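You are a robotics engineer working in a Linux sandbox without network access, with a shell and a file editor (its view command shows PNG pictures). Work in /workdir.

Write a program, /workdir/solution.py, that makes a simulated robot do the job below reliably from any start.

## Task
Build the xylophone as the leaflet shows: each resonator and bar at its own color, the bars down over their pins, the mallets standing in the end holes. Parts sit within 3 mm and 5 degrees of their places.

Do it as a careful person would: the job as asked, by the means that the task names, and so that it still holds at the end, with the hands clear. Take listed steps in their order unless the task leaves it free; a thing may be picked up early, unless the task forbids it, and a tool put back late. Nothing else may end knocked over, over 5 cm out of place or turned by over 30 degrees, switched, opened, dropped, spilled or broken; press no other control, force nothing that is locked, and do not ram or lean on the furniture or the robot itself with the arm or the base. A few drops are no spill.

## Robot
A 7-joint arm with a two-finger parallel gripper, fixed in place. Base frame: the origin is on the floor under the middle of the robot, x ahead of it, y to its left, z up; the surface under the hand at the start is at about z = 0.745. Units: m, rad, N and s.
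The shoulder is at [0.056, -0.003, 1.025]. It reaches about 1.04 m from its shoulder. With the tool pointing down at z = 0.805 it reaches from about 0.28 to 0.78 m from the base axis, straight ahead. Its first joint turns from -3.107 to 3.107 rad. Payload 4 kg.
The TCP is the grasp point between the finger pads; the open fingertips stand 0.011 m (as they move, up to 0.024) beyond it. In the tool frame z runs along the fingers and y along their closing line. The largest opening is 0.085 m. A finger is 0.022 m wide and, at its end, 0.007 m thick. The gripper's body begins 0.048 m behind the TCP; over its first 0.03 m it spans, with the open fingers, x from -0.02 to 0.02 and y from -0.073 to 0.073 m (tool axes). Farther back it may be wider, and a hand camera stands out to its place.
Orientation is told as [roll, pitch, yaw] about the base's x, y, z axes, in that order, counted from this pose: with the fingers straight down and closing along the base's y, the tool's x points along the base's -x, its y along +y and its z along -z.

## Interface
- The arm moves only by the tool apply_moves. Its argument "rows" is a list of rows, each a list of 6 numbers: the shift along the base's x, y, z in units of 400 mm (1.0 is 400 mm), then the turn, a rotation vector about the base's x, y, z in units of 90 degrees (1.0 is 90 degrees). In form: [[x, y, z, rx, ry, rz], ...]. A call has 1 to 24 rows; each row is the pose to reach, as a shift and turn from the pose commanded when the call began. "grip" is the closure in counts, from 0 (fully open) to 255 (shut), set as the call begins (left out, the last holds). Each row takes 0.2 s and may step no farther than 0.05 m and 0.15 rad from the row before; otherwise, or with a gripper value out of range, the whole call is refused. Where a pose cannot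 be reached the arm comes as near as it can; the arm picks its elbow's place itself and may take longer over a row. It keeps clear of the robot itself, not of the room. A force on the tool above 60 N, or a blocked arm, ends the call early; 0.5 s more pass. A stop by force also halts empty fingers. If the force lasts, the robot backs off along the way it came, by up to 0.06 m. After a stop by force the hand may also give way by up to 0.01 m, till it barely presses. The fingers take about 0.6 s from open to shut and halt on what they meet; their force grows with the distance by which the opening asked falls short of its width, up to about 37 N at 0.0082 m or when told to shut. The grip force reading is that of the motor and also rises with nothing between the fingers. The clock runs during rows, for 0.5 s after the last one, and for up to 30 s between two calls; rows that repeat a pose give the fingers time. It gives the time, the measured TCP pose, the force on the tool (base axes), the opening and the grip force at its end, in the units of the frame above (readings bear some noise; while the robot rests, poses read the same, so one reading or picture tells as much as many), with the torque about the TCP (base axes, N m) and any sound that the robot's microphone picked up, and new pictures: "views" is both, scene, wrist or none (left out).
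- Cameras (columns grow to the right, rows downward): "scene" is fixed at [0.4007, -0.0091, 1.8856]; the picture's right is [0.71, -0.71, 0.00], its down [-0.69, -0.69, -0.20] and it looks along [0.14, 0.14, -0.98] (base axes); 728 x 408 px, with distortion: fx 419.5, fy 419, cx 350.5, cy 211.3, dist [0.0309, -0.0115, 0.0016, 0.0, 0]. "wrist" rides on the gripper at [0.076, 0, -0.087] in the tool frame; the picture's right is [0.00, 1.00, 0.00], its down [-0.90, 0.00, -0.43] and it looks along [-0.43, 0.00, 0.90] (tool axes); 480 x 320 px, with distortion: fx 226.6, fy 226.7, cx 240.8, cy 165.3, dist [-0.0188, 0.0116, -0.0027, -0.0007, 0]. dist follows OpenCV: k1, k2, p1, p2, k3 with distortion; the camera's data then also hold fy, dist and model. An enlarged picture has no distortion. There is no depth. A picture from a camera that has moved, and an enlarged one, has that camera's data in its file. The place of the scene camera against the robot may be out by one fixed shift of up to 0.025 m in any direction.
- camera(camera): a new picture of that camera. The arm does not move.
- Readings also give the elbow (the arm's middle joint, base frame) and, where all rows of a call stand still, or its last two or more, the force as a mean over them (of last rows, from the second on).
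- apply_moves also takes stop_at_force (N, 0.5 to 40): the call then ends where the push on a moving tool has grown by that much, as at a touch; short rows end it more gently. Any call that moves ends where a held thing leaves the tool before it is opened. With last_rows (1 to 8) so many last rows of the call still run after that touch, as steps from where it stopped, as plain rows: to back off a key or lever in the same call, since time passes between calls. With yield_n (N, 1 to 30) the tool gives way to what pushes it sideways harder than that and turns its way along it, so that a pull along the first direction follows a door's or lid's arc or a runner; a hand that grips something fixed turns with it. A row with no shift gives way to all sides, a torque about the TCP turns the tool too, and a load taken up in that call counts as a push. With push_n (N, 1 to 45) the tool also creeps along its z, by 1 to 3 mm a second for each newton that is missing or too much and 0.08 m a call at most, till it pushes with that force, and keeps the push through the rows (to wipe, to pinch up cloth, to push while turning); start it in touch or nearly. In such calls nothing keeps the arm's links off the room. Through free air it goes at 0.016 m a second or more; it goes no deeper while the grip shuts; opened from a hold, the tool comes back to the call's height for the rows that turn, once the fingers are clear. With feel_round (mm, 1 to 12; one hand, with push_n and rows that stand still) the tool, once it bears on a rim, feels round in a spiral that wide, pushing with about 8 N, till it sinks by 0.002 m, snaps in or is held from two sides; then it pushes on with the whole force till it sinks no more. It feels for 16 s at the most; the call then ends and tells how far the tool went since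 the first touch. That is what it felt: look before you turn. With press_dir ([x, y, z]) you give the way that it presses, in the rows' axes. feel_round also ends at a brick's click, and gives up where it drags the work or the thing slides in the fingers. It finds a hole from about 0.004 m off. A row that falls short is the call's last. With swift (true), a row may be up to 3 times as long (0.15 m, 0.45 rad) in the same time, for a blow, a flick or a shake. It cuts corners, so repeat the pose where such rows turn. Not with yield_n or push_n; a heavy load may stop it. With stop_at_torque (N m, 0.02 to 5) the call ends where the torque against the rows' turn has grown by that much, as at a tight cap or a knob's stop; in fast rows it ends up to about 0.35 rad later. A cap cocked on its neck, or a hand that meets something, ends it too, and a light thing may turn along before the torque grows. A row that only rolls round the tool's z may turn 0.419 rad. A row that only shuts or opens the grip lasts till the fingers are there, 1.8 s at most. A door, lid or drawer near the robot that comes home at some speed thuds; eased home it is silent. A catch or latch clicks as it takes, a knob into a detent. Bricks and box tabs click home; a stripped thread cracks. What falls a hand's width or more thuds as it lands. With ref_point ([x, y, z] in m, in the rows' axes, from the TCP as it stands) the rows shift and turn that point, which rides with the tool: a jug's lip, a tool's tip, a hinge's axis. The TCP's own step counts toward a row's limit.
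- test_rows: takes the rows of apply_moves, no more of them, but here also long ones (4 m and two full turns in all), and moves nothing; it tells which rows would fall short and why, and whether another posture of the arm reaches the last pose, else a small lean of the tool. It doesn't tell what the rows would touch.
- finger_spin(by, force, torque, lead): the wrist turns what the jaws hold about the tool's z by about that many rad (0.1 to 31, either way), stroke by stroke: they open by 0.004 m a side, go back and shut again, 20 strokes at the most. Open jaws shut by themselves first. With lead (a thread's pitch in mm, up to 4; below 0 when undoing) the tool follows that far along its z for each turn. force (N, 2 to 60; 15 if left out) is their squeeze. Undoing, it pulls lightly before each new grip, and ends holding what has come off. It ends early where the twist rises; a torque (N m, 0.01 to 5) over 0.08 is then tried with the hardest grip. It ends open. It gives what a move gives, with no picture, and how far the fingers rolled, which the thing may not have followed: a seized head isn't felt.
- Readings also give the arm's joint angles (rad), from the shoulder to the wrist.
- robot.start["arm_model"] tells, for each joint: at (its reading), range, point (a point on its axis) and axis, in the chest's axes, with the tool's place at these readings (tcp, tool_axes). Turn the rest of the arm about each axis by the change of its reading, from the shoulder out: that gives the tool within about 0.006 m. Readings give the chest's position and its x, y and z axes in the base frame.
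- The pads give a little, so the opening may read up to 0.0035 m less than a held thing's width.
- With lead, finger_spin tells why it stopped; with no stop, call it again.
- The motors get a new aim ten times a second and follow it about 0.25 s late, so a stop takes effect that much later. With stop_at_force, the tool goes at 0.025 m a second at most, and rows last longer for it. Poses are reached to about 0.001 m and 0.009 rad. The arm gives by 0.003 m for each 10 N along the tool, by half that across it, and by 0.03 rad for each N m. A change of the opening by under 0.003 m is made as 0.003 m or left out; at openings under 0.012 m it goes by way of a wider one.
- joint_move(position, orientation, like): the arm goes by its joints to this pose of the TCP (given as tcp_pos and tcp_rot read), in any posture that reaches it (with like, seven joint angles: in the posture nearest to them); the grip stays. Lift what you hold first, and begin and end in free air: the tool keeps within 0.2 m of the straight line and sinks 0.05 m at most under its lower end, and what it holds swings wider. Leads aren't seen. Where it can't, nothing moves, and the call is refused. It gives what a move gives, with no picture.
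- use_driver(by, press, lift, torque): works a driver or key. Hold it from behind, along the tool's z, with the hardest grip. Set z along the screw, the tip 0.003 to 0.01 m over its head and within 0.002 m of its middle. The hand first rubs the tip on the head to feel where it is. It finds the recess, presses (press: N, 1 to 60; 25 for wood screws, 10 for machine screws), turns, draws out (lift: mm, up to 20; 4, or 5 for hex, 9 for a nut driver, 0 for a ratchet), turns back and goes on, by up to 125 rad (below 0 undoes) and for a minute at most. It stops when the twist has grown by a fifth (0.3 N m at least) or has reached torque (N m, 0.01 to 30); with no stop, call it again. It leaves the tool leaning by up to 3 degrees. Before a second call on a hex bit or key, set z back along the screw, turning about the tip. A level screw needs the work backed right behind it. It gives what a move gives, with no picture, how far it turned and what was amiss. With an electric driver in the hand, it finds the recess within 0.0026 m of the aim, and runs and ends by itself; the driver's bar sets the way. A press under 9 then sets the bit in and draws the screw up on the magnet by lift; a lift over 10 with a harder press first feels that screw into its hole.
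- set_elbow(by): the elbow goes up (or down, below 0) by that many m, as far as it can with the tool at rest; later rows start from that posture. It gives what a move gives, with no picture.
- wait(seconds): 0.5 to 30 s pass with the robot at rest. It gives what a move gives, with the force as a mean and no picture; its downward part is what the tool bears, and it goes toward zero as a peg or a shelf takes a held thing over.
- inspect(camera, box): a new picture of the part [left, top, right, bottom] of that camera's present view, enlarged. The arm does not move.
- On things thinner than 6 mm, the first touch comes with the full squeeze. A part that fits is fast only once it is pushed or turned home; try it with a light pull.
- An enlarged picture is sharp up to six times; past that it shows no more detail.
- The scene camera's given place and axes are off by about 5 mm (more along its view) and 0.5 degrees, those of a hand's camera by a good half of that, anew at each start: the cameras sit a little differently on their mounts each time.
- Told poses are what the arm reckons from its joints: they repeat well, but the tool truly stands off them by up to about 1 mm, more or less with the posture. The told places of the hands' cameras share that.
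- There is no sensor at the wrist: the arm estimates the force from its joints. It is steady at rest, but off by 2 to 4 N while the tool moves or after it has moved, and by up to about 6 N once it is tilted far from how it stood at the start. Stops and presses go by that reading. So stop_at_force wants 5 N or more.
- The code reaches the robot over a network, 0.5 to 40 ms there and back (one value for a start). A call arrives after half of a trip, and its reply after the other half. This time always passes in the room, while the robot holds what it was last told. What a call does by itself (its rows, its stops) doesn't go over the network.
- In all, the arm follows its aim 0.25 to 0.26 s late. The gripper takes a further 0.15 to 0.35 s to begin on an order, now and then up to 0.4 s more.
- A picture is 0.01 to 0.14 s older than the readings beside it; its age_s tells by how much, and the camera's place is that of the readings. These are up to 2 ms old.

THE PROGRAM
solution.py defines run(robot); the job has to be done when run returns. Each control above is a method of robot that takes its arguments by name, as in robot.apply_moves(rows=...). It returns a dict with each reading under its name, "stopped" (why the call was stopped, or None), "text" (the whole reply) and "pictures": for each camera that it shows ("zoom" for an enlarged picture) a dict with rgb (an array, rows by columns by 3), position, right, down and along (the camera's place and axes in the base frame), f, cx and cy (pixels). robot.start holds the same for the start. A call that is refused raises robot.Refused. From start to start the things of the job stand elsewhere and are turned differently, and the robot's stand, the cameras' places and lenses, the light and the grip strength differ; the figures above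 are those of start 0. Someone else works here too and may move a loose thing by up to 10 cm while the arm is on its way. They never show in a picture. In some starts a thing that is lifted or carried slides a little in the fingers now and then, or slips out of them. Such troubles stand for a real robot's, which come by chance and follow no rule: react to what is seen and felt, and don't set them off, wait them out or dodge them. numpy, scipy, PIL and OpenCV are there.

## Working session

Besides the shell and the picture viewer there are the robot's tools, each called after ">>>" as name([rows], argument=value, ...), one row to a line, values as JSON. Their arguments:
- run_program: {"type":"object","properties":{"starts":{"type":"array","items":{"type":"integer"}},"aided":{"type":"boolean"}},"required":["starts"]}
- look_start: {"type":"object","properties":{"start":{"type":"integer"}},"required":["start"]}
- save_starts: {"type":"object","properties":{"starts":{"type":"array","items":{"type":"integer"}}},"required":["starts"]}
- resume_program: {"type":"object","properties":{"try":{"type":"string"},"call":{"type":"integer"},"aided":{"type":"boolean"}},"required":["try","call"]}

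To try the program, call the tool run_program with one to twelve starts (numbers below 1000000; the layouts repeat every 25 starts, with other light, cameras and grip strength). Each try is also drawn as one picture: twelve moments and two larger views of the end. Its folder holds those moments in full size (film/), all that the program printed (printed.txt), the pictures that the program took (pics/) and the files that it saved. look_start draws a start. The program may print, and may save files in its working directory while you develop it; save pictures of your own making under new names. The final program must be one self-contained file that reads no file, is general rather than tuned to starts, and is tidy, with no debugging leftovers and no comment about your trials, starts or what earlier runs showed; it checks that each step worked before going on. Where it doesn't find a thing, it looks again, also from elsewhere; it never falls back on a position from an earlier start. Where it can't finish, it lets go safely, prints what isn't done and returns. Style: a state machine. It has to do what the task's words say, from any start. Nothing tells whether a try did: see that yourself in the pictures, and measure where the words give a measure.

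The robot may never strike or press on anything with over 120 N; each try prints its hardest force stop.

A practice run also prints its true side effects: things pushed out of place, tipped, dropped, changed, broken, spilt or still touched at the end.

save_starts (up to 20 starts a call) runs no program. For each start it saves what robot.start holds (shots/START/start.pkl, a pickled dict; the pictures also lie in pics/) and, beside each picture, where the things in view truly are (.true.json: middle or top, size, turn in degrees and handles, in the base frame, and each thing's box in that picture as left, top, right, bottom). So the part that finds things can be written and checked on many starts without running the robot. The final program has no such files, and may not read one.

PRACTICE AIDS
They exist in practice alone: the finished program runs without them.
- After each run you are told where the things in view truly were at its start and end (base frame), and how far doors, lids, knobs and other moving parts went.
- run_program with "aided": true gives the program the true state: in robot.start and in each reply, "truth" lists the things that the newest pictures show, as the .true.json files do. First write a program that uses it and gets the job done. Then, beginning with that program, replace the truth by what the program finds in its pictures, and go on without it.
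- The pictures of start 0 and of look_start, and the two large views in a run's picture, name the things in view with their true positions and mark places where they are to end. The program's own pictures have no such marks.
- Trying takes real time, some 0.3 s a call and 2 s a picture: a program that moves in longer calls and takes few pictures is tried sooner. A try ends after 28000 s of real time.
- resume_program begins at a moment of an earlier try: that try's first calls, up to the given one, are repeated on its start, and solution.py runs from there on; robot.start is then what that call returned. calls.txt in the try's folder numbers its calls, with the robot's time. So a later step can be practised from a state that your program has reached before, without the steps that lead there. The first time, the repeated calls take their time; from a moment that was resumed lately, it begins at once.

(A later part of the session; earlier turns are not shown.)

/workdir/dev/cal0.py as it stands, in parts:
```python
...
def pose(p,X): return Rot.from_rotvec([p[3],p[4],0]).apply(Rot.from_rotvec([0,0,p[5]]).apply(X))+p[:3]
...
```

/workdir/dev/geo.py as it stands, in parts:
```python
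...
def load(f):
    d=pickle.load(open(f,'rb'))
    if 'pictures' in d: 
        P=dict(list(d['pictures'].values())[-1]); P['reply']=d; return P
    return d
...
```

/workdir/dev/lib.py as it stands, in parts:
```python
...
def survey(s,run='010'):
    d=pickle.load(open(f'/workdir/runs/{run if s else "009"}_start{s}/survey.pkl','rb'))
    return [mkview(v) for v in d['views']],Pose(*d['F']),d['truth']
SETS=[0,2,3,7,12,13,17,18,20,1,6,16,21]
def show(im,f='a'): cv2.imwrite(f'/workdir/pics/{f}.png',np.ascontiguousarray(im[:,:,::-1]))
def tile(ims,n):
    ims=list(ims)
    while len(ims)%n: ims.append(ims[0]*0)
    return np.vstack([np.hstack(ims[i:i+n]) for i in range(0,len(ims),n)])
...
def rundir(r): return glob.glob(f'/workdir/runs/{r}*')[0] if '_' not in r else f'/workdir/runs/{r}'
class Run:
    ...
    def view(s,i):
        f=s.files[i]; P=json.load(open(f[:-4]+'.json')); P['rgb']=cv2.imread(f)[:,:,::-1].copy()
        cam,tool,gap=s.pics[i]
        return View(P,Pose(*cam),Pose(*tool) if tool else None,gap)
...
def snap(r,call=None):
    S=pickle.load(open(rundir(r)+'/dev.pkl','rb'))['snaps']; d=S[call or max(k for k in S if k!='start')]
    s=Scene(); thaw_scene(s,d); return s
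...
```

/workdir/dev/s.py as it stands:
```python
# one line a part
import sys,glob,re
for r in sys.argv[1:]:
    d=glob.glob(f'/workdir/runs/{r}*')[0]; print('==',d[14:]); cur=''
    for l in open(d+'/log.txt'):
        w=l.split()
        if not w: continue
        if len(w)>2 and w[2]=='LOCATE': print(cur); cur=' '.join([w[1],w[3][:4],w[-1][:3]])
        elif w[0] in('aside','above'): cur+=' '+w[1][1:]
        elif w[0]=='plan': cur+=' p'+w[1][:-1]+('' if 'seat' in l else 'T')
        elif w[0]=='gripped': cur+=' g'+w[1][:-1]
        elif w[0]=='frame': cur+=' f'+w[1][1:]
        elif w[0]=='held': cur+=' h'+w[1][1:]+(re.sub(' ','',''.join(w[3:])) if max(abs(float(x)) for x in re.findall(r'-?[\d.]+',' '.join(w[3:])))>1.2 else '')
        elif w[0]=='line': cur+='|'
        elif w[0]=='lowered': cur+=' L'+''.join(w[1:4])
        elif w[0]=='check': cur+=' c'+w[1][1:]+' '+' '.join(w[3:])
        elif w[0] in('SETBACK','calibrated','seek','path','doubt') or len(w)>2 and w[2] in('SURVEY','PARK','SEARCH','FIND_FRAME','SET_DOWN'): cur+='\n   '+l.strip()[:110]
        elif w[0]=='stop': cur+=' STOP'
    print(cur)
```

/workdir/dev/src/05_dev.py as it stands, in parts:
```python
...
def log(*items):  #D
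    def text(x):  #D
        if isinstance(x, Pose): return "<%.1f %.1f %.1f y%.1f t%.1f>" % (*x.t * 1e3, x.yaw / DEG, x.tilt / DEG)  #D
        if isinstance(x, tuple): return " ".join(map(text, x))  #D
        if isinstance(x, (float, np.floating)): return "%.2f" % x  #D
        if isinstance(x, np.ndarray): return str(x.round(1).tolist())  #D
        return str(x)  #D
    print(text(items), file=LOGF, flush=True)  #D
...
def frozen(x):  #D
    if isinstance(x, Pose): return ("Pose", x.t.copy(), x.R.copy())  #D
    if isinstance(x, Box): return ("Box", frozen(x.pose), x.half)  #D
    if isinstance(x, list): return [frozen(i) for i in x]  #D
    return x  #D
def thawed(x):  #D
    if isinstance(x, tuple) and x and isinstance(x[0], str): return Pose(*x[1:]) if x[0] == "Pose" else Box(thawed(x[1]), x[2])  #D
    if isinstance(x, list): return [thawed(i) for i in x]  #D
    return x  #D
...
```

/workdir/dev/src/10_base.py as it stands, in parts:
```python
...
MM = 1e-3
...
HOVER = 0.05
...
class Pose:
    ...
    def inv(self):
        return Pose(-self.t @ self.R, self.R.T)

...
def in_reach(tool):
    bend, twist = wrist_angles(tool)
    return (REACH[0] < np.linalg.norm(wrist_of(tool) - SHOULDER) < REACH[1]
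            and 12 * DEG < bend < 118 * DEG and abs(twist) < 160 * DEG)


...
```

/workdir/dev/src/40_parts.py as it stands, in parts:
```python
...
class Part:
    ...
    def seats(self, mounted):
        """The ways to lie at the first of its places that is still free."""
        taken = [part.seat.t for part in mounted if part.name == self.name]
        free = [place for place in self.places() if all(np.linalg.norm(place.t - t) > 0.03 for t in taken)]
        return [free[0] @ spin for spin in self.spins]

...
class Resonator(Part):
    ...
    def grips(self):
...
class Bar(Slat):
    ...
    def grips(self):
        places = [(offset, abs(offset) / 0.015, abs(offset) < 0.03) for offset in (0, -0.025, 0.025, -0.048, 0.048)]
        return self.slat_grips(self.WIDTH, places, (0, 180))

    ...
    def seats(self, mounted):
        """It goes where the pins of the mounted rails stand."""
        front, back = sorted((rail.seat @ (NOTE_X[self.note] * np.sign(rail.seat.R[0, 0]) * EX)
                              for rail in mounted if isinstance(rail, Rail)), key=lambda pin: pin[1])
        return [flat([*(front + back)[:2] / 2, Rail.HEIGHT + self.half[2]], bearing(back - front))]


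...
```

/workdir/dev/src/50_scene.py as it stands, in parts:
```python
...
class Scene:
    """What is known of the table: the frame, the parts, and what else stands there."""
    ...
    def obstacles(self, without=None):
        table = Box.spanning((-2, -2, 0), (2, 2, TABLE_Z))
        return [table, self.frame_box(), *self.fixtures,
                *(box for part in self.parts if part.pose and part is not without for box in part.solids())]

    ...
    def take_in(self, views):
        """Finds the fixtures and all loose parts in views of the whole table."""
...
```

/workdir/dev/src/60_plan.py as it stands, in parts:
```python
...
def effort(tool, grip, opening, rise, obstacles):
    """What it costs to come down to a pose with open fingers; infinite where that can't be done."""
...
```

```bash
cd /workdir/dev && python3 q.py 031 | cut -c1-170 | awk 'BEGIN{n=0} /^==/{n=0} {if(n++<34) print}'
```

```text
== 031_start100 Not mounted: orange bar, teal bar, blue bar, purple bar, pink bar, mallet, mallet
   #171 MOUN pin rail | stop topped in row 10: the force on the tool changed by as much as was a [-0.7, 0.6, 1.3] [-0.6, -0.0, 5.0] 
   #171 MOUN pin rail | held 0.82 71 [0.0, -0.0, 3.7] [-0.0, 1.6, 0.0]
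   #221 CHEC red bar | check 0.87 56 <0.5 -0.3 2.0 y-0.2 t0.3>
   #222 LOCA oran bar | SETBACK orange bar there is no way to grip the part
   409s #231 SEAR oran bar
     search orange bar 0.96 222 0.96 <663.0 388.2 761.5 y89.4 t0.6>
   #237 LOCA oran bar | SETBACK orange bar there is no way to grip the part
   436s #246 SEAR oran bar
     search orange bar 0.96 222 0.96 <663.2 388.1 761.0 y89.4 t1.4>
   #252 LOCA oran bar | SETBACK orange bar there is no way to grip the part
   462s #261 SEAR oran bar
     search orange bar 0.96 222 0.96 <663.1 388.2 761.2 y89.4 t0.8>
   #290 MOUN gree bar | held 0.83 64 [3.3, 0.2, -0.2] [0.0, -1.2, 0.1]
   #290 MOUN gree bar | held 0.85 71 [-3.1, 0.0, 0.7] [-0.0, 1.1, 0.0]
   #299 LOCA oran bar | SETBACK orange bar there is no way to grip the part
   542s #308 SEAR oran bar
     search orange bar 0.95 222 0.95 <663.0 388.3 760.6 y89.4 t1.9>
   #314 LOCA oran bar | SETBACK orange bar there is no way to grip the part
   567s #323 SEAR oran bar
     search orange bar 0.95 222 0.95 <663.2 388.0 761.0 y89.4 t1.0>
   #329 LOCA oran bar | SETBACK orange bar there is no way to grip the part
   592s #338 SEAR oran bar
     search orange bar 0.96 222 0.96 <663.4 388.3 761.1 y89.4 t4.1>
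   #344 LOCA oran bar | SETBACK orange bar there is no way to grip the part
   617s #353 SEAR oran bar
     search orange bar 0.96 222 0.96 <663.1 388.1 761.0 y89.3 t0.7>
   #359 LOCA oran bar | SETBACK orange bar there is no way to grip the part
   644s #368 SEAR oran bar
     search orange bar 0.95 222 0.95 <663.0 388.2 761.0 y89.4 t0.4>
   652s #374 PARK oran bar
   low: aside 0.73 (#100) above 0.73 (#34) frame 0.76 (#298) held 0.78 (#274) check 0.85 (#129)
== 031_start102 Not mounted: purple bar, mallet, mallet
   #214 MOUN red bar | held 0.91 65 [-2.6, 0.0, 1.1] [-0.1, 1.5, -0.0]
   #230 MOUN oran bar | held 0.83 64 [2.7, 0.1, -0.4] [-0.1, -0.9, -0.2]
   #291 LOCA blue bar | SETBACK blue bar there is no way to grip the part
   516s #300 SEAR blue bar
     search blue bar 0.95 264 0.95 <736.7 248.2 754.7 y81.2 t24.9>
   535s #313 SET_ blue bar
   #313 SET_ blue bar | stop topped in row 11: the force on the tool changed by as much as was a [-4.0, -0.8, 0.2] [0.0, 0.2, 3.9] 
   #336 LOCA purp bar | SETBACK purple bar there is no way to grip the part
   602s #345 SEAR purp bar
     search purple bar 0.98 222 0.98 <581.0 337.0 761.1 y87.0 t1.8>
   #351 LOCA purp bar | SETBACK purple bar there is no way to grip the part
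   628s #360 SEAR purp bar
     search purple bar 0.99 222 0.99 <580.7 336.8 760.7 y87.0 t2.1>
   #366 LOCA purp bar | SETBACK purple bar there is no way to grip the part
   653s #375 SEAR purp bar
     search purple bar 0.99 222 0.99 <580.8 336.9 760.9 y87.0 t2.1>
   #388 MOUN pink bar | held 0.84 64 [2.9, 0.2, -0.1] [0.1, -1.1, 0.1]
   #396 CHEC pink bar | check 0.88 63 <-0.4 0.1 1.9 y0.0 t0.1>
   #397 LOCA purp bar | SETBACK purple bar there is no way to grip the part
   704s #406 SEAR purp bar
     search purple bar 0.99 222 0.99 <580.8 336.9 761.2 y87.0 t1.5>
   #412 LOCA purp bar | SETBACK purple bar there is no way to grip the part
   730s #421 SEAR purp bar
     search purple bar 0.98 222 0.98 <580.5 336.9 761.1 y87.0 t0.2>
   #427 LOCA purp bar | SETBACK purple bar there is no way to grip the part
   756s #436 SEAR purp bar
     search purple bar 0.99 222 0.99 <580.7 337.0 761.1 y87.0 t1.6>
   #442 LOCA purp bar | SETBACK purple bar there is no way to grip the part
   781s #451 SEAR purp bar
     search purple bar 0.98 222 0.98 <580.7 336.9 761.0 y87.0 t1.7>
   #457 LOCA purp bar | SETBACK purple bar there is no way to grip the part
   807s #466 SEAR purp bar
     search purple bar 0.98 222 0.98 <580.7 336.9 761.0 y87.0 t0.2>
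== 031_start103 Not mounted: orange bar, teal bar, blue bar, purple bar, pink bar, mallet, mallet
     search yellow resonator 0.72 209 0.44 <585.6 -317.8 818.1 y-90.1 t1.3>
   #226 LOCA oran bar | SETBACK orange bar there is no way to grip the part
   437s #235 SEAR oran bar
     search orange bar 0.99 222 0.83 <614.5 325.7 761.3 y91.0 t9.1>
   #241 LOCA oran bar | SETBACK orange bar there is no way to grip the part
   461s #250 SEAR oran bar
     search orange bar 0.99 222 0.84 <615.6 325.6 761.4 y91.1 t0.2>
   #256 LOCA oran bar | SETBACK orange bar there is no way to grip the part
   484s #265 SEAR oran bar
     search orange bar 0.98 222 0.82 <615.6 325.7 761.3 y91.1 t0.3>
   #303 LOCA oran bar | SETBACK orange bar there is no way to grip the part
   563s #312 SEAR oran bar
     search orange bar 0.98 222 0.80 <615.6 325.6 761.2 y91.1 t0.1>
   #318 LOCA oran bar | SETBACK orange bar there is no way to grip the part
   585s #327 SEAR oran bar
     search orange bar 0.97 222 0.83 <615.6 325.7 761.2 y91.2 t0.7>
   #333 LOCA oran bar | SETBACK orange bar there is no way to grip the part
   608s #342 SEAR oran bar
     search orange bar 0.96 222 0.81 <615.6 325.7 761.3 y91.1 t0.5>
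   #348 LOCA oran bar | SETBACK orange bar there is no way to grip the part
   631s #357 SEAR oran bar
     search orange bar 0.99 222 0.76 <615.6 325.5 761.2 y91.1 t0.1>
   #363 LOCA oran bar | SETBACK orange bar there is no way to grip the part
   655s #372 SEAR oran bar
     search orange bar 0.98 222 0.81 <615.7 325.7 761.1 y91.1 t0.1>
   663s #378 PARK oran bar
   low: aside 0.72 (#134) above 0.74 (#34) frame 0.89 (#294) held 0.8 (#216) check 0.84 (#302)
== 031_start106 ow resonator, teal resonator, blue resonator, purple resonator, pink resonator, pin rail, pin rail, red bar, orange bar, yellow bar, green bar, teal bar, 
     search yellow resonator 0.79 268 0.19 <545.8 -283.4 818.5 y-93.1 t0.5>
     search purple resonator None
     search pink resonator 0.78 254 0.40 <488.8 -226.4 794.1 y-93.1 t0.3>
   56s #34 SURV None
     search yellow resonator 0.84 203 0.26 <546.1 -283.1 818.6 y-93.0 t1.9>
     search purple resonator 0.13 117 0.03 <998.8 -39.1 796.4 y-93.1 t0.5>
   173s #86 SURV yell reso
     search yellow resonator None
     search purple resonator 0.82 142 0.22 <372.0 -280.4 796.1 y-93.1 t0.5>
   198s #105 SURV yell reso
     search yellow resonator 0.75 232 0.19 <545.8 -283.4 818.4 y-93.1 t0.7>
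     search purple resonator 0.77 203 0.20 <371.9 -280.7 796.0 y-93.1 t0.4>
   254s #133 SET_ gree reso
   #133 SET_ gree reso | stop topped in row 11: the force on the tool changed by as much as was a [-2.2, 1.8, 0.9] [0.6, 0.0, 3.2] 
   #146 MOUN gree reso | stop topped in row 9: the force on the tool changed by as much as was as [0.0, 1.1, 1.3] [0.1, -0.2, 42.1] 
   297s #159 SURV yell reso
     search yellow resonator 0.83 268 0.29 <545.9 -283.4 818.3 y-93.1 t0.3>
     search purple resonator None
   322s #178 SURV yell reso
   #178 SURV yell reso | stop ut of reach, approached as far as the arm can: row 2 (row 2: joint  [0.5, 1.7, 0.1] [-195.2, -6.9, -0.3]  [3.061, -0.667, 1.616,
   #178 SURV yell reso | SETBACK yellow resonator the arm was stopped on its way
   #185 RECO yell reso | stop ut of reach, approached as far as the arm can: row 4 (row 4: joint  [0.7, 0.9, -1.4] [1.9, -1.7, -35.2]  [3.061, -0.642, 1.628, 
   345s #192 SEAR yell reso
   345s #192 SURV yell reso
   #192 SURV yell reso | stop ut of reach, approached as far as the arm can: row 12 (row 12: join [0.7, 1.2, -0.1] [-4.7, -62.0, -4.6]  [3.065, -0.941, 1.583,
   #192 SURV yell reso | SETBACK yellow resonator the arm was stopped on its way
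   #194 RECO yell reso | stop ut of reach, approached as far as the arm can: row 2 (row 2: joint  [-0.2, 1.9, -0.2] [2.7, -1.4, -44.8]  [3.061, -0.888, 1.695,
   355s #201 SEAR yell reso
   355s #201 SURV yell reso
   #201 SURV yell reso | stop ut of reach, approached as far as the arm can: row 12 (row 12: join [0.7, 0.2, 0.1] [12.8, -72.8, -5.1]  [3.056, -0.805, 1.67, 1
   #201 SURV yell reso | SETBACK yellow resonator the arm was stopped on its way
   #203 RECO yell reso | stop ut of reach, approached as far as the arm can: row 2 (row 2: joint  [-0.2, 0.5, -0.4] [0.9, -0.7, -43.8]  [3.063, -0.801, 1.67, 
   366s #210 SEAR yell reso
== 031_start107 Not mounted: purple resonator, pink resonator, pin rail, pin rail, red bar, orange bar, yellow bar, green bar, teal bar, blue bar, purple bar, pink bar, m
     search yellow resonator 0.84 242 0.49 <636.9 -309.8 818.0 y-81.7 t0.5>
     search purple resonator 0.75 182 0.34 <420.1 -312.4 797.2 y-81.7 t0.5>
     search pink resonator 0.78 282 0.23 <535.8 -256.2 794.4 y-81.7 t0.6>
   57s #34 SURV None
     search purple resonator None
     search pink resonator 0.71 139 0.15 <536.0 -256.0 795.1 y-81.7 t0.3>
   245s #122 SEAR gree reso
   245s #122 SURV gree reso
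     search purple resonator 0.77 175 0.32 <420.2 -312.1 797.5 y-81.7 t0.6>
     search pink resonator 0.75 328 0.18 <535.8 -255.9 794.5 y-81.7 t1.0>
   327s #171 SURV purp reso
     search purple resonator 0.75 210 0.27 <420.2 -312.2 797.2 y-81.7 t0.5>
     search pink resonator 0.81 194 0.25 <536.0 -256.0 794.4 y-81.7 t0.5>
   354s #190 SURV purp reso
     search purple resonator 0.77 126 0.22 <420.4 -312.1 797.5 y-81.7 t0.2>
     search pink resonator 0.82 218 0.24 <535.9 -256.0 794.3 y-81.7 t0.4>
   388s #210 SURV pink reso
     search purple resonator 0.81 200 0.31 <420.2 -312.2 797.2 y-81.7 t0.7>
     search pink resonator 0.77 332 0.21 <535.8 -256.0 794.6 y-81.7 t0.8>
   422s #230 SURV pink reso
     search purple resonator 0.70 179 0.29 <420.4 -312.2 797.6 y-81.7 t0.5>
     search pink resonator 0.84 187 0.24 <536.2 -256.1 794.7 y-81.7 t0.7>
   455s #250 SURV purp reso
     search purple resonator 0.79 132 0.25 <420.2 -312.1 797.4 y-81.7 t0.2>
     search pink resonator 0.74 269 0.18 <535.8 -256.0 794.2 y-81.7 t0.2>
   488s #270 SURV pink reso
     search purple resonator 0.74 208 0.26 <420.3 -312.2 797.0 y-81.7 t0.2>
     search pink resonator 0.74 204 0.23 <536.1 -256.1 794.0 y-81.7 t0.4>
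   521s #290 SURV purp reso
     search purple resonator 0.70 134 0.14 <420.2 -312.3 797.0 y-81.7 t0.4>
     search pink resonator 0.78 157 0.20 <536.1 -256.1 795.0 y-81.7 t0.6>
   554s #310 PARK purp reso
   low: aside 0.72 (#103) above 0.72 (#141) frame 0.91 (#68) held 0.83 (#76) check 0.85 (#170)
== 031_start112 The xylophone is built.
   126s #56 SET_ oran reso
   #56 SET_ oran reso | stop topped in row 10: the force on the tool changed by as much as was a [2.3, 0.8, 0.1] [0.2, -0.8, 5.0] 
   #268 MOUN gree bar | held 0.83 64 [2.7, 0.1, -0.5] [0.1, -1.2, 0.0]
   #268 MOUN gree bar | held 0.84 71 [-2.9, 0.0, 0.7] [0.0, 0.9, 0.0]
   #305 PICK blue bar | SETBACK blue bar the fingers did not close on the part
   556s #315 SEAR blue bar
     search blue bar 0.99 222 0.99 <642.6 -160.2 761.1 y43.1 t3.5>
   #380 MOUN mall | held 0.89 74 [-0.3, 0.1, 0.3] [0.3, 4.6, -0.0]
   #405 REVI mall | doubt yellow bar 0.88 107 <0.5 0.8 2.4 y-0.3 t0.8>
   #405 REVI mall | doubt green bar 0.90 164 <0.4 0.3 2.9 y-0.1 t0.1>
   #405 REVI mall | doubt teal bar 0.91 166 <0.3 2.1 2.3 y0.4 t0.1>
   712s #409 SEAR mall
     search yellow bar 0.90 250 0.90 <410.8 -392.1 853.2 y-44.9 t0.1>
     search green bar 0.88 250 0.88 <382.7 -421.0 852.7 y-44.9 t0.4>
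     search teal bar 0.89 236 0.89 <353.9 -446.9 853.0 y-44.8 t1.7>
   745s #421 PARK None
   low: aside 0.74 (#112) above 0.76 (#93) frame 0.64 (#298) held 0.76 (#344) check 0.85 (#107) m#388 0.2 (2mm) m#404 1.3 (5mm)
```

```bash
cd /workdir/dev && python3 s.py 031_start112 | cut -c1-200 | tail -22; grep -n "plan" /workdir/runs/031_start112/log.txt | tail -12 | cut -c1-150
```

```text
#196 pin rai .92 p2.6 .89 g16.0 f.97 h.86 f.97 h.92| L[-0.3,0.7,0.8] f.93 c.88 <-0.2 0.5 0.8 y-0.0 t0.3> f.99 f.98
#216 red bar .88 p2.1 .88 g26.0 f.95 h.88 f.94 h.91| L[-0.1,0.3,-0.4] f.99 c.87 <0.4 0.3 0.4 y-0.1 t0.3>
#231 oran bar .89 p4.0 .89 g26.0 f.96 h.81 f.93 h.80| L[0.1,0.1,0.5] f.93 c.89 <0.4 0.1 0.3 y-0.3 t0.4>
#246 yell bar .89 p3.5 .86 g26.0 f.92 h.83 f.87 h.81| L[0.3,0.1,0.2] f.85 c.89 <0.1 0.1 0.3 y0.1 t0.1>
#261 gree bar .92 p4.6 .90 g26.0 f.87 h.83[2.7,0.1,-0.5][0.1,-1.2,0.0] f.83 h.84[-2.9,0.0,0.7][0.0,0.9,0.0]|| L[0.6,0.0,0.0] f.82 c.91 <0.5 0.3 -0.3 y-0.0 t0.2> f.98 f.96
#281 teal bar .89 p3.7 .89 g26.0 f.83 h.83 f.80 h.84[2.2,0.1,-0.7][-0.1,-0.6,-0.1]|||| L[0.4,-0.4,1.4] f.64 c.89 <-1.5 0.0 0.4 y-0.4 t0.2>
#299 blue bar .80 p3.7 .73 p3.7 .73 g16.8
   SETBACK blue bar the fingers did not close on the part f.79 f.83
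   556 #315 SEARCH blue bar
#321 blue bar .91 p3.6 .90 g26.0 f.85 h.87[2.2,0.1,-0.6][-0.2,-1.0,0.1] f.76 h.84[-2.1,-0.0,0.6][0.1,1.1,0.1]|| L[0.8,0.5,0.8] f.82 c.87 <0.7 0.6 0.9 y-0.2 t0.2>
#337 purp bar .90 p4.5 .87 g26.0 f.86 h.76 f.80 h.83|| L[-0.0,0.4,0.7] f.75 c.90 <0.2 0.6 0.5 y0.1 t0.2>
#353 pink bar .91 p3.7 .90 g26.0 f.87 h.88[2.4,0.2,-0.8][0.1,-1.2,0.1] f.91 h.86|| L[-0.6,0.2,1.7] f.89 c.86 <-1.0 0.1 0.6 y0.4 t0.1> f.94 f.80
#373 mall mal .88 p0.0 .78 g24.8 f.84 h.89[-0.3,0.1,0.3][0.3,4.6,-0.0] f.86 h.84|| L[3.6,0.1,1.7] f.82 c.00 <2.1 0.8 0.1 y-0.0 t0.2>
#389 mall mal .92 p2.0 .78 g24.8 f.93 h.93 f.92 h.94|| L[4.0,-0.3,1.8] f.86 c.97 <4.5 -0.3 0.9 y0.0 t1.3> f.97 f.00
   doubt yellow bar 0.88 107 <0.5 0.8 2.4 y-0.3 t0.8>
   doubt green bar 0.90 164 <0.4 0.3 2.9 y-0.1 t0.1>
   doubt teal bar 0.91 166 <0.3 2.1 2.3 y0.4 t0.1>
   712 #409 SEARCH mallet
#415 yell bar .88
#417 gree bar .89
#419 teal bar .91
   745 #421 PARK None
224:  plan 2.18 <0.0 0.0 19.1 y0.0 t180.0> seat tool <555.5 -124.4 831.4 y46.3 t180.0> 46.32
241:  plan 4.03 <0.0 0.0 24.4 y0.0 t180.0> seat tool <640.9 -217.0 836.9 y46.2 t180.0> 46.24
258:  plan 3.56 <0.0 0.0 24.4 y0.0 t180.0> seat tool <459.4 -42.3 836.7 y46.1 t180.0> 46.11
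275:  plan 4.67 <0.0 0.0 24.4 y0.0 t180.0> seat tool <616.4 -182.5 835.5 y46.1 t180.0> 46.14
297:  plan 3.78 <0.0 0.0 24.4 y0.0 t180.0> seat tool <519.7 -100.5 835.6 y46.1 t180.0> 46.15
317:  plan 3.72 <0.0 0.0 24.4 y0.0 t180.0> seat tool <670.9 -234.8 834.1 y45.9 t172.2> 45.94
319:  plan 3.77 <0.0 0.0 24.4 y0.0 t180.0> seat tool <676.6 -240.2 835.8 y46.1 t180.0> 46.13
333:  plan 3.66 <0.0 0.0 24.4 y0.0 t180.0> seat tool <643.4 -160.9 835.5 y43.0 t180.0> 42.97
351:  plan 4.56 <6.1 0.0 26.4 y0.0 t165.0> seat tool <585.5 -155.0 837.8 y45.9 t165.0> 45.88
369:  plan 3.70 <0.0 0.0 24.4 y0.0 t180.0> seat tool <495.1 -65.9 836.1 y46.3 t180.0> 46.26
391:  plan 0.02 <0.0 0.0 13.7 y0.0 t180.0> seat tool <224.0 -663.4 998.4 y-90.1 t176.1> -90.00
409:  plan 2.00 <-2.8 0.0 13.4 y0.0 t168.0> seat tool <187.8 -700.9 997.8 y-74.6 t167.0> -74.80
```

```bash
cd /workdir/dev && python3 - <<'EOF'
from lib import *
for r,c,name in (('031_start103',226,'orange bar'),('031_start100',222,'orange bar'),('031_start102',336,'purple bar')):
    S=pickle.load(open(rundir(r)+'/dev.pkl','rb'))['snaps']
    c2=min(k for k in S if k!='start' and k>c+9 and S[k]['state']=='LOCATE')
    s=snap(r,c2); p=[p for p in s.parts if p.name==name][0]
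    print(r,c2)
    for o in s.parts:
        if isinstance(o,Bar): log(' ',o.name,p.pose.inv@o.pose if not o.seat else o.seat, bool(o.seat))
    obst=s.obstacles(p); seat=p.seats(s.mounted)[0]
    n=0
    for g in sorted(p.grips(),key=lambda g:g.cost):
        if g.exact:
            t=p.pose@g.pose; a=effort(t,g,g.opening,HOVER,obst); b=effort(s.frame@seat@g.pose,g,g.release,.045,obst)
            if n<8 or (a<np.inf and n<60 and n%5==0): log('   ',g.cost,g.pose,g.opening/MM,a,b,in_reach(t))
            n+=1
EOF
```

```text
031_start103 241
  red bar <-139.0 -0.4 22.4 y90.0 t0.1> True
  orange bar <0.0 0.0 0.0 y-0.0 t0.0> False
  yellow bar <-74.3 273.3 -45.0 y-13.2 t22.8> False
  green bar <8.0 40.7 -6.5 y0.0 t9.1> False
  teal bar <-0.2 165.0 -25.5 y-0.1 t9.1> False
  blue bar <-59.8 -61.2 10.1 y2.2 t9.1> False
  purple bar <-0.1 81.6 -12.8 y-0.0 t9.1> False
  pink bar <7.6 206.3 -32.3 y-0.2 t9.1> False
    0.00 <0.0 0.0 19.1 y0.0 t180.0> 32.00 inf inf True
    0.00 <0.0 0.0 19.1 y180.0 t180.0> 32.00 inf inf True
    0.50 <0.0 0.0 19.1 y0.0 t180.0> 30.00 inf inf True
    0.50 <0.0 0.0 19.1 y180.0 t180.0> 30.00 inf inf True
    1.00 <-6.1 0.0 21.1 y0.0 t165.0> 32.00 inf inf True
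    1.00 <-6.1 0.0 21.1 y180.0 t165.0> 32.00 inf inf True
    1.00 <6.1 0.0 21.1 y0.0 t165.0> 32.00 inf inf False
    1.00 <6.1 0.0 21.1 y180.0 t165.0> 32.00 inf inf False
    2.27 <0.0 0.0 24.4 y0.0 t180.0> 30.00 0.41 inf True
    3.93 <25.0 0.0 24.4 y180.0 t180.0> 30.00 1.39 inf True
031_start100 237
  red bar <-139.8 0.4 24.5 y90.2 t0.3> True
  orange bar <0.0 0.0 0.0 y-0.0 t0.0> False
  yellow bar <0.5 251.6 0.5 y-0.1 t0.0> False
  green bar <8.2 41.9 -0.5 y-0.1 t0.0> False
  teal bar <0.3 168.4 0.1 y-0.1 t0.0> False
  blue bar <59.8 -70.1 -4.1 y-172.7 t20.7> False
  purple bar <0.2 83.8 -0.8 y-0.1 t2.9> False
  pink bar <8.2 210.1 -0.5 y-0.1 t0.0> False
    0.00 <0.0 0.0 19.1 y0.0 t180.0> 32.00 inf inf True
    0.00 <0.0 0.0 19.1 y180.0 t180.0> 32.00 inf inf True
    0.50 <0.0 0.0 19.1 y0.0 t180.0> 30.00 inf inf True
    0.50 <0.0 0.0 19.1 y180.0 t180.0> 30.00 inf inf True
    1.00 <-6.1 0.0 21.1 y0.0 t165.0> 32.00 2.30 inf True
    1.00 <-6.1 0.0 21.1 y180.0 t165.0> 32.00 inf inf True
    1.00 <6.1 0.0 21.1 y0.0 t165.0> 32.00 inf inf False
    1.00 <6.1 0.0 21.1 y180.0 t165.0> 32.00 inf inf False
    3.17 <-31.1 0.0 21.1 y0.0 t165.0> 30.00 1.82 inf True
    3.17 <18.9 0.0 21.1 y180.0 t165.0> 30.00 2.62 inf True
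    4.50 <-11.8 0.0 21.4 y0.0 t150.0> 30.00 2.13 inf True
031_start102 351
  red bar <-140.0 0.1 22.9 y89.5 t0.4> True
  orange bar <-99.6 -1.6 22.8 y89.7 t0.2> True
  yellow bar <-60.4 0.4 23.1 y89.8 t0.1> True
  green bar <-20.1 -0.1 22.5 y89.4 t0.2> True
  teal bar <19.7 0.1 23.1 y89.7 t0.1> True
  blue bar <60.2 0.4 23.7 y89.8 t0.0> True
  purple bar <0.0 0.0 0.0 y-0.0 t0.0> False
  pink bar <7.8 127.3 -0.3 y-0.0 t0.0> False
    0.00 <0.0 0.0 19.1 y0.0 t180.0> 32.00 0.97 inf True
    0.00 <0.0 0.0 19.1 y180.0 t180.0> 32.00 2.26 inf True
    0.50 <0.0 0.0 19.1 y0.0 t180.0> 30.00 0.97 inf True
    0.50 <0.0 0.0 19.1 y180.0 t180.0> 30.00 2.26 inf True
    1.00 <-6.1 0.0 21.1 y0.0 t165.0> 32.00 1.22 inf True
    1.00 <-6.1 0.0 21.1 y180.0 t165.0> 32.00 1.80 inf True
    1.00 <6.1 0.0 21.1 y0.0 t165.0> 32.00 0.88 inf True
    1.00 <6.1 0.0 21.1 y180.0 t165.0> 32.00 2.50 inf True
    1.50 <6.1 0.0 21.1 y0.0 t165.0> 30.00 0.88 inf True
    1.67 <25.0 0.0 19.1 y180.0 t180.0> 32.00 2.31 inf True
    2.27 <0.0 0.0 24.4 y0.0 t180.0> 30.00 0.29 inf True
    2.67 <-18.9 0.0 21.1 y180.0 t165.0> 32.00 2.48 inf True
    3.17 <-31.1 0.0 21.1 y0.0 t165.0> 30.00 1.27 inf True
    3.17 <18.9 0.0 21.1 y180.0 t165.0> 30.00 1.87 inf True
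    3.27 <6.1 0.0 26.4 y0.0 t165.0> 30.00 0.20 inf True
    3.93 <25.0 0.0 24.4 y180.0 t180.0> 30.00 1.63 inf True
    4.50 <-11.8 0.0 21.4 y0.0 t150.0> 30.00 1.77 inf True
```

```bash
cd /workdir/dev && python3 - <<'EOF'
from lib import *
ims=[]
for r in ('031_start106','031_start107','031_start103','031_start100','028_start109','031_start112'):
    R=Run(r); 
    for i in (13,14): ims.append(cv2.putText(cv2.resize(R.view(i).rgb,(480,320)),r[-3:]+' %d'%i,(5,18),0,.6,(255,255,255),2))
show(cv2.resize(tile(ims,4),None,fx=.8,fy=.8,interpolation=cv2.INTER_AREA))
EOF
```

```text
(no output)
```

View /workdir/pics/a.png

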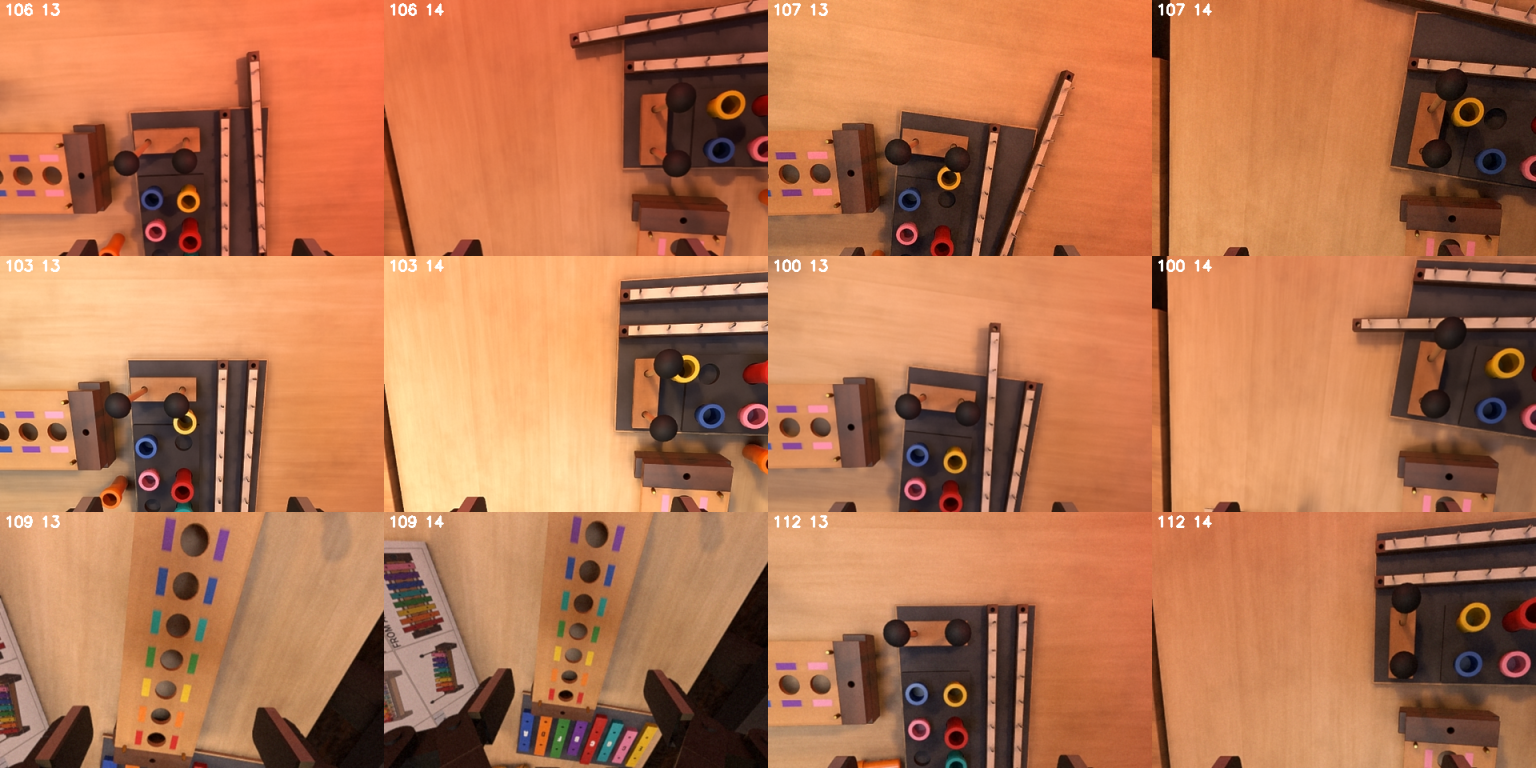

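```bash
cd /workdir/dev && cat > wb.py <<'EOF'
from lib import *
def cases():
    for r in ['031_start100','031_start102','031_start103','031_start106','031_start107','031_start112','028_start101','028_start104','028_start108']:
        R=Run(r); S=pickle.load(open(R.dir+'/dev.pkl','rb'))['snaps']; k=min(k for k in S if k!='start' and S[k]['state']=='CHOOSE')
        s=snap(r,k); yield r[-3:],[R.view(i) for i in range(7,16)],s
    for n in SETS:
        V,F,T=survey(n); s=Scene(); s.frame=F; 
        f=f'/workdir/dev/scene{n}.pkl'
        if not os.path.exists(f):
            s.take_in(V); pickle.dump([frozen(p.pose) for p in s.parts],open(f,'wb'))
        for p,q in zip(s.parts,pickle.load(open(f,'rb'))): p.pose=thawed(q); p.lost=q is None
        yield str(n),V,s
EOF
python3 - <<'EOF'
from wb import *
C=list(cases())
for name,V,s in C:
    out=[]
    for v in (V[1],V[4],V[5],V[7]):
        sm=cv2.resize(v.rgb,(60,40),interpolation=cv2.INTER_AREA).astype(np.float32)+1
        c=np.log(sm[...,[0,2]]/sm[...,1:2]); ok=(sm.max(2)>110)&(c[...,0]>.05)&(c[...,0]<.9)&(c[...,1]<-.1)&(c[...,1]>-.7)
        out.append('%s %s %d'%(np.percentile(c[ok],[10,50,90],axis=0)[:,0].round(2),np.percentile(c[ok],[10,50,90],axis=0)[:,1].round(2),np.median(sm[ok][:,0])))
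    print(name,' | '.join(out[1:3]))
EOF
```

```text
Traceback (most recent call last):
  File "<stdin>", line 2, in <module>
  File "/workdir/dev/wb.py", line 4, in cases
    R=Run(r); S=pickle.load(open(R.dir+'/dev.pkl','rb'))['snaps']; k=min(k for k in S if k!='start' and S[k]['state']=='CHOOSE')
                                                                     ~~~^^^^^^^^^^^^^^^^^^^^^^^^^^^^^^^^^^^^^^^^^^^^^^^^^^^^^^^^
ValueError: min() iterable argument is empty
```

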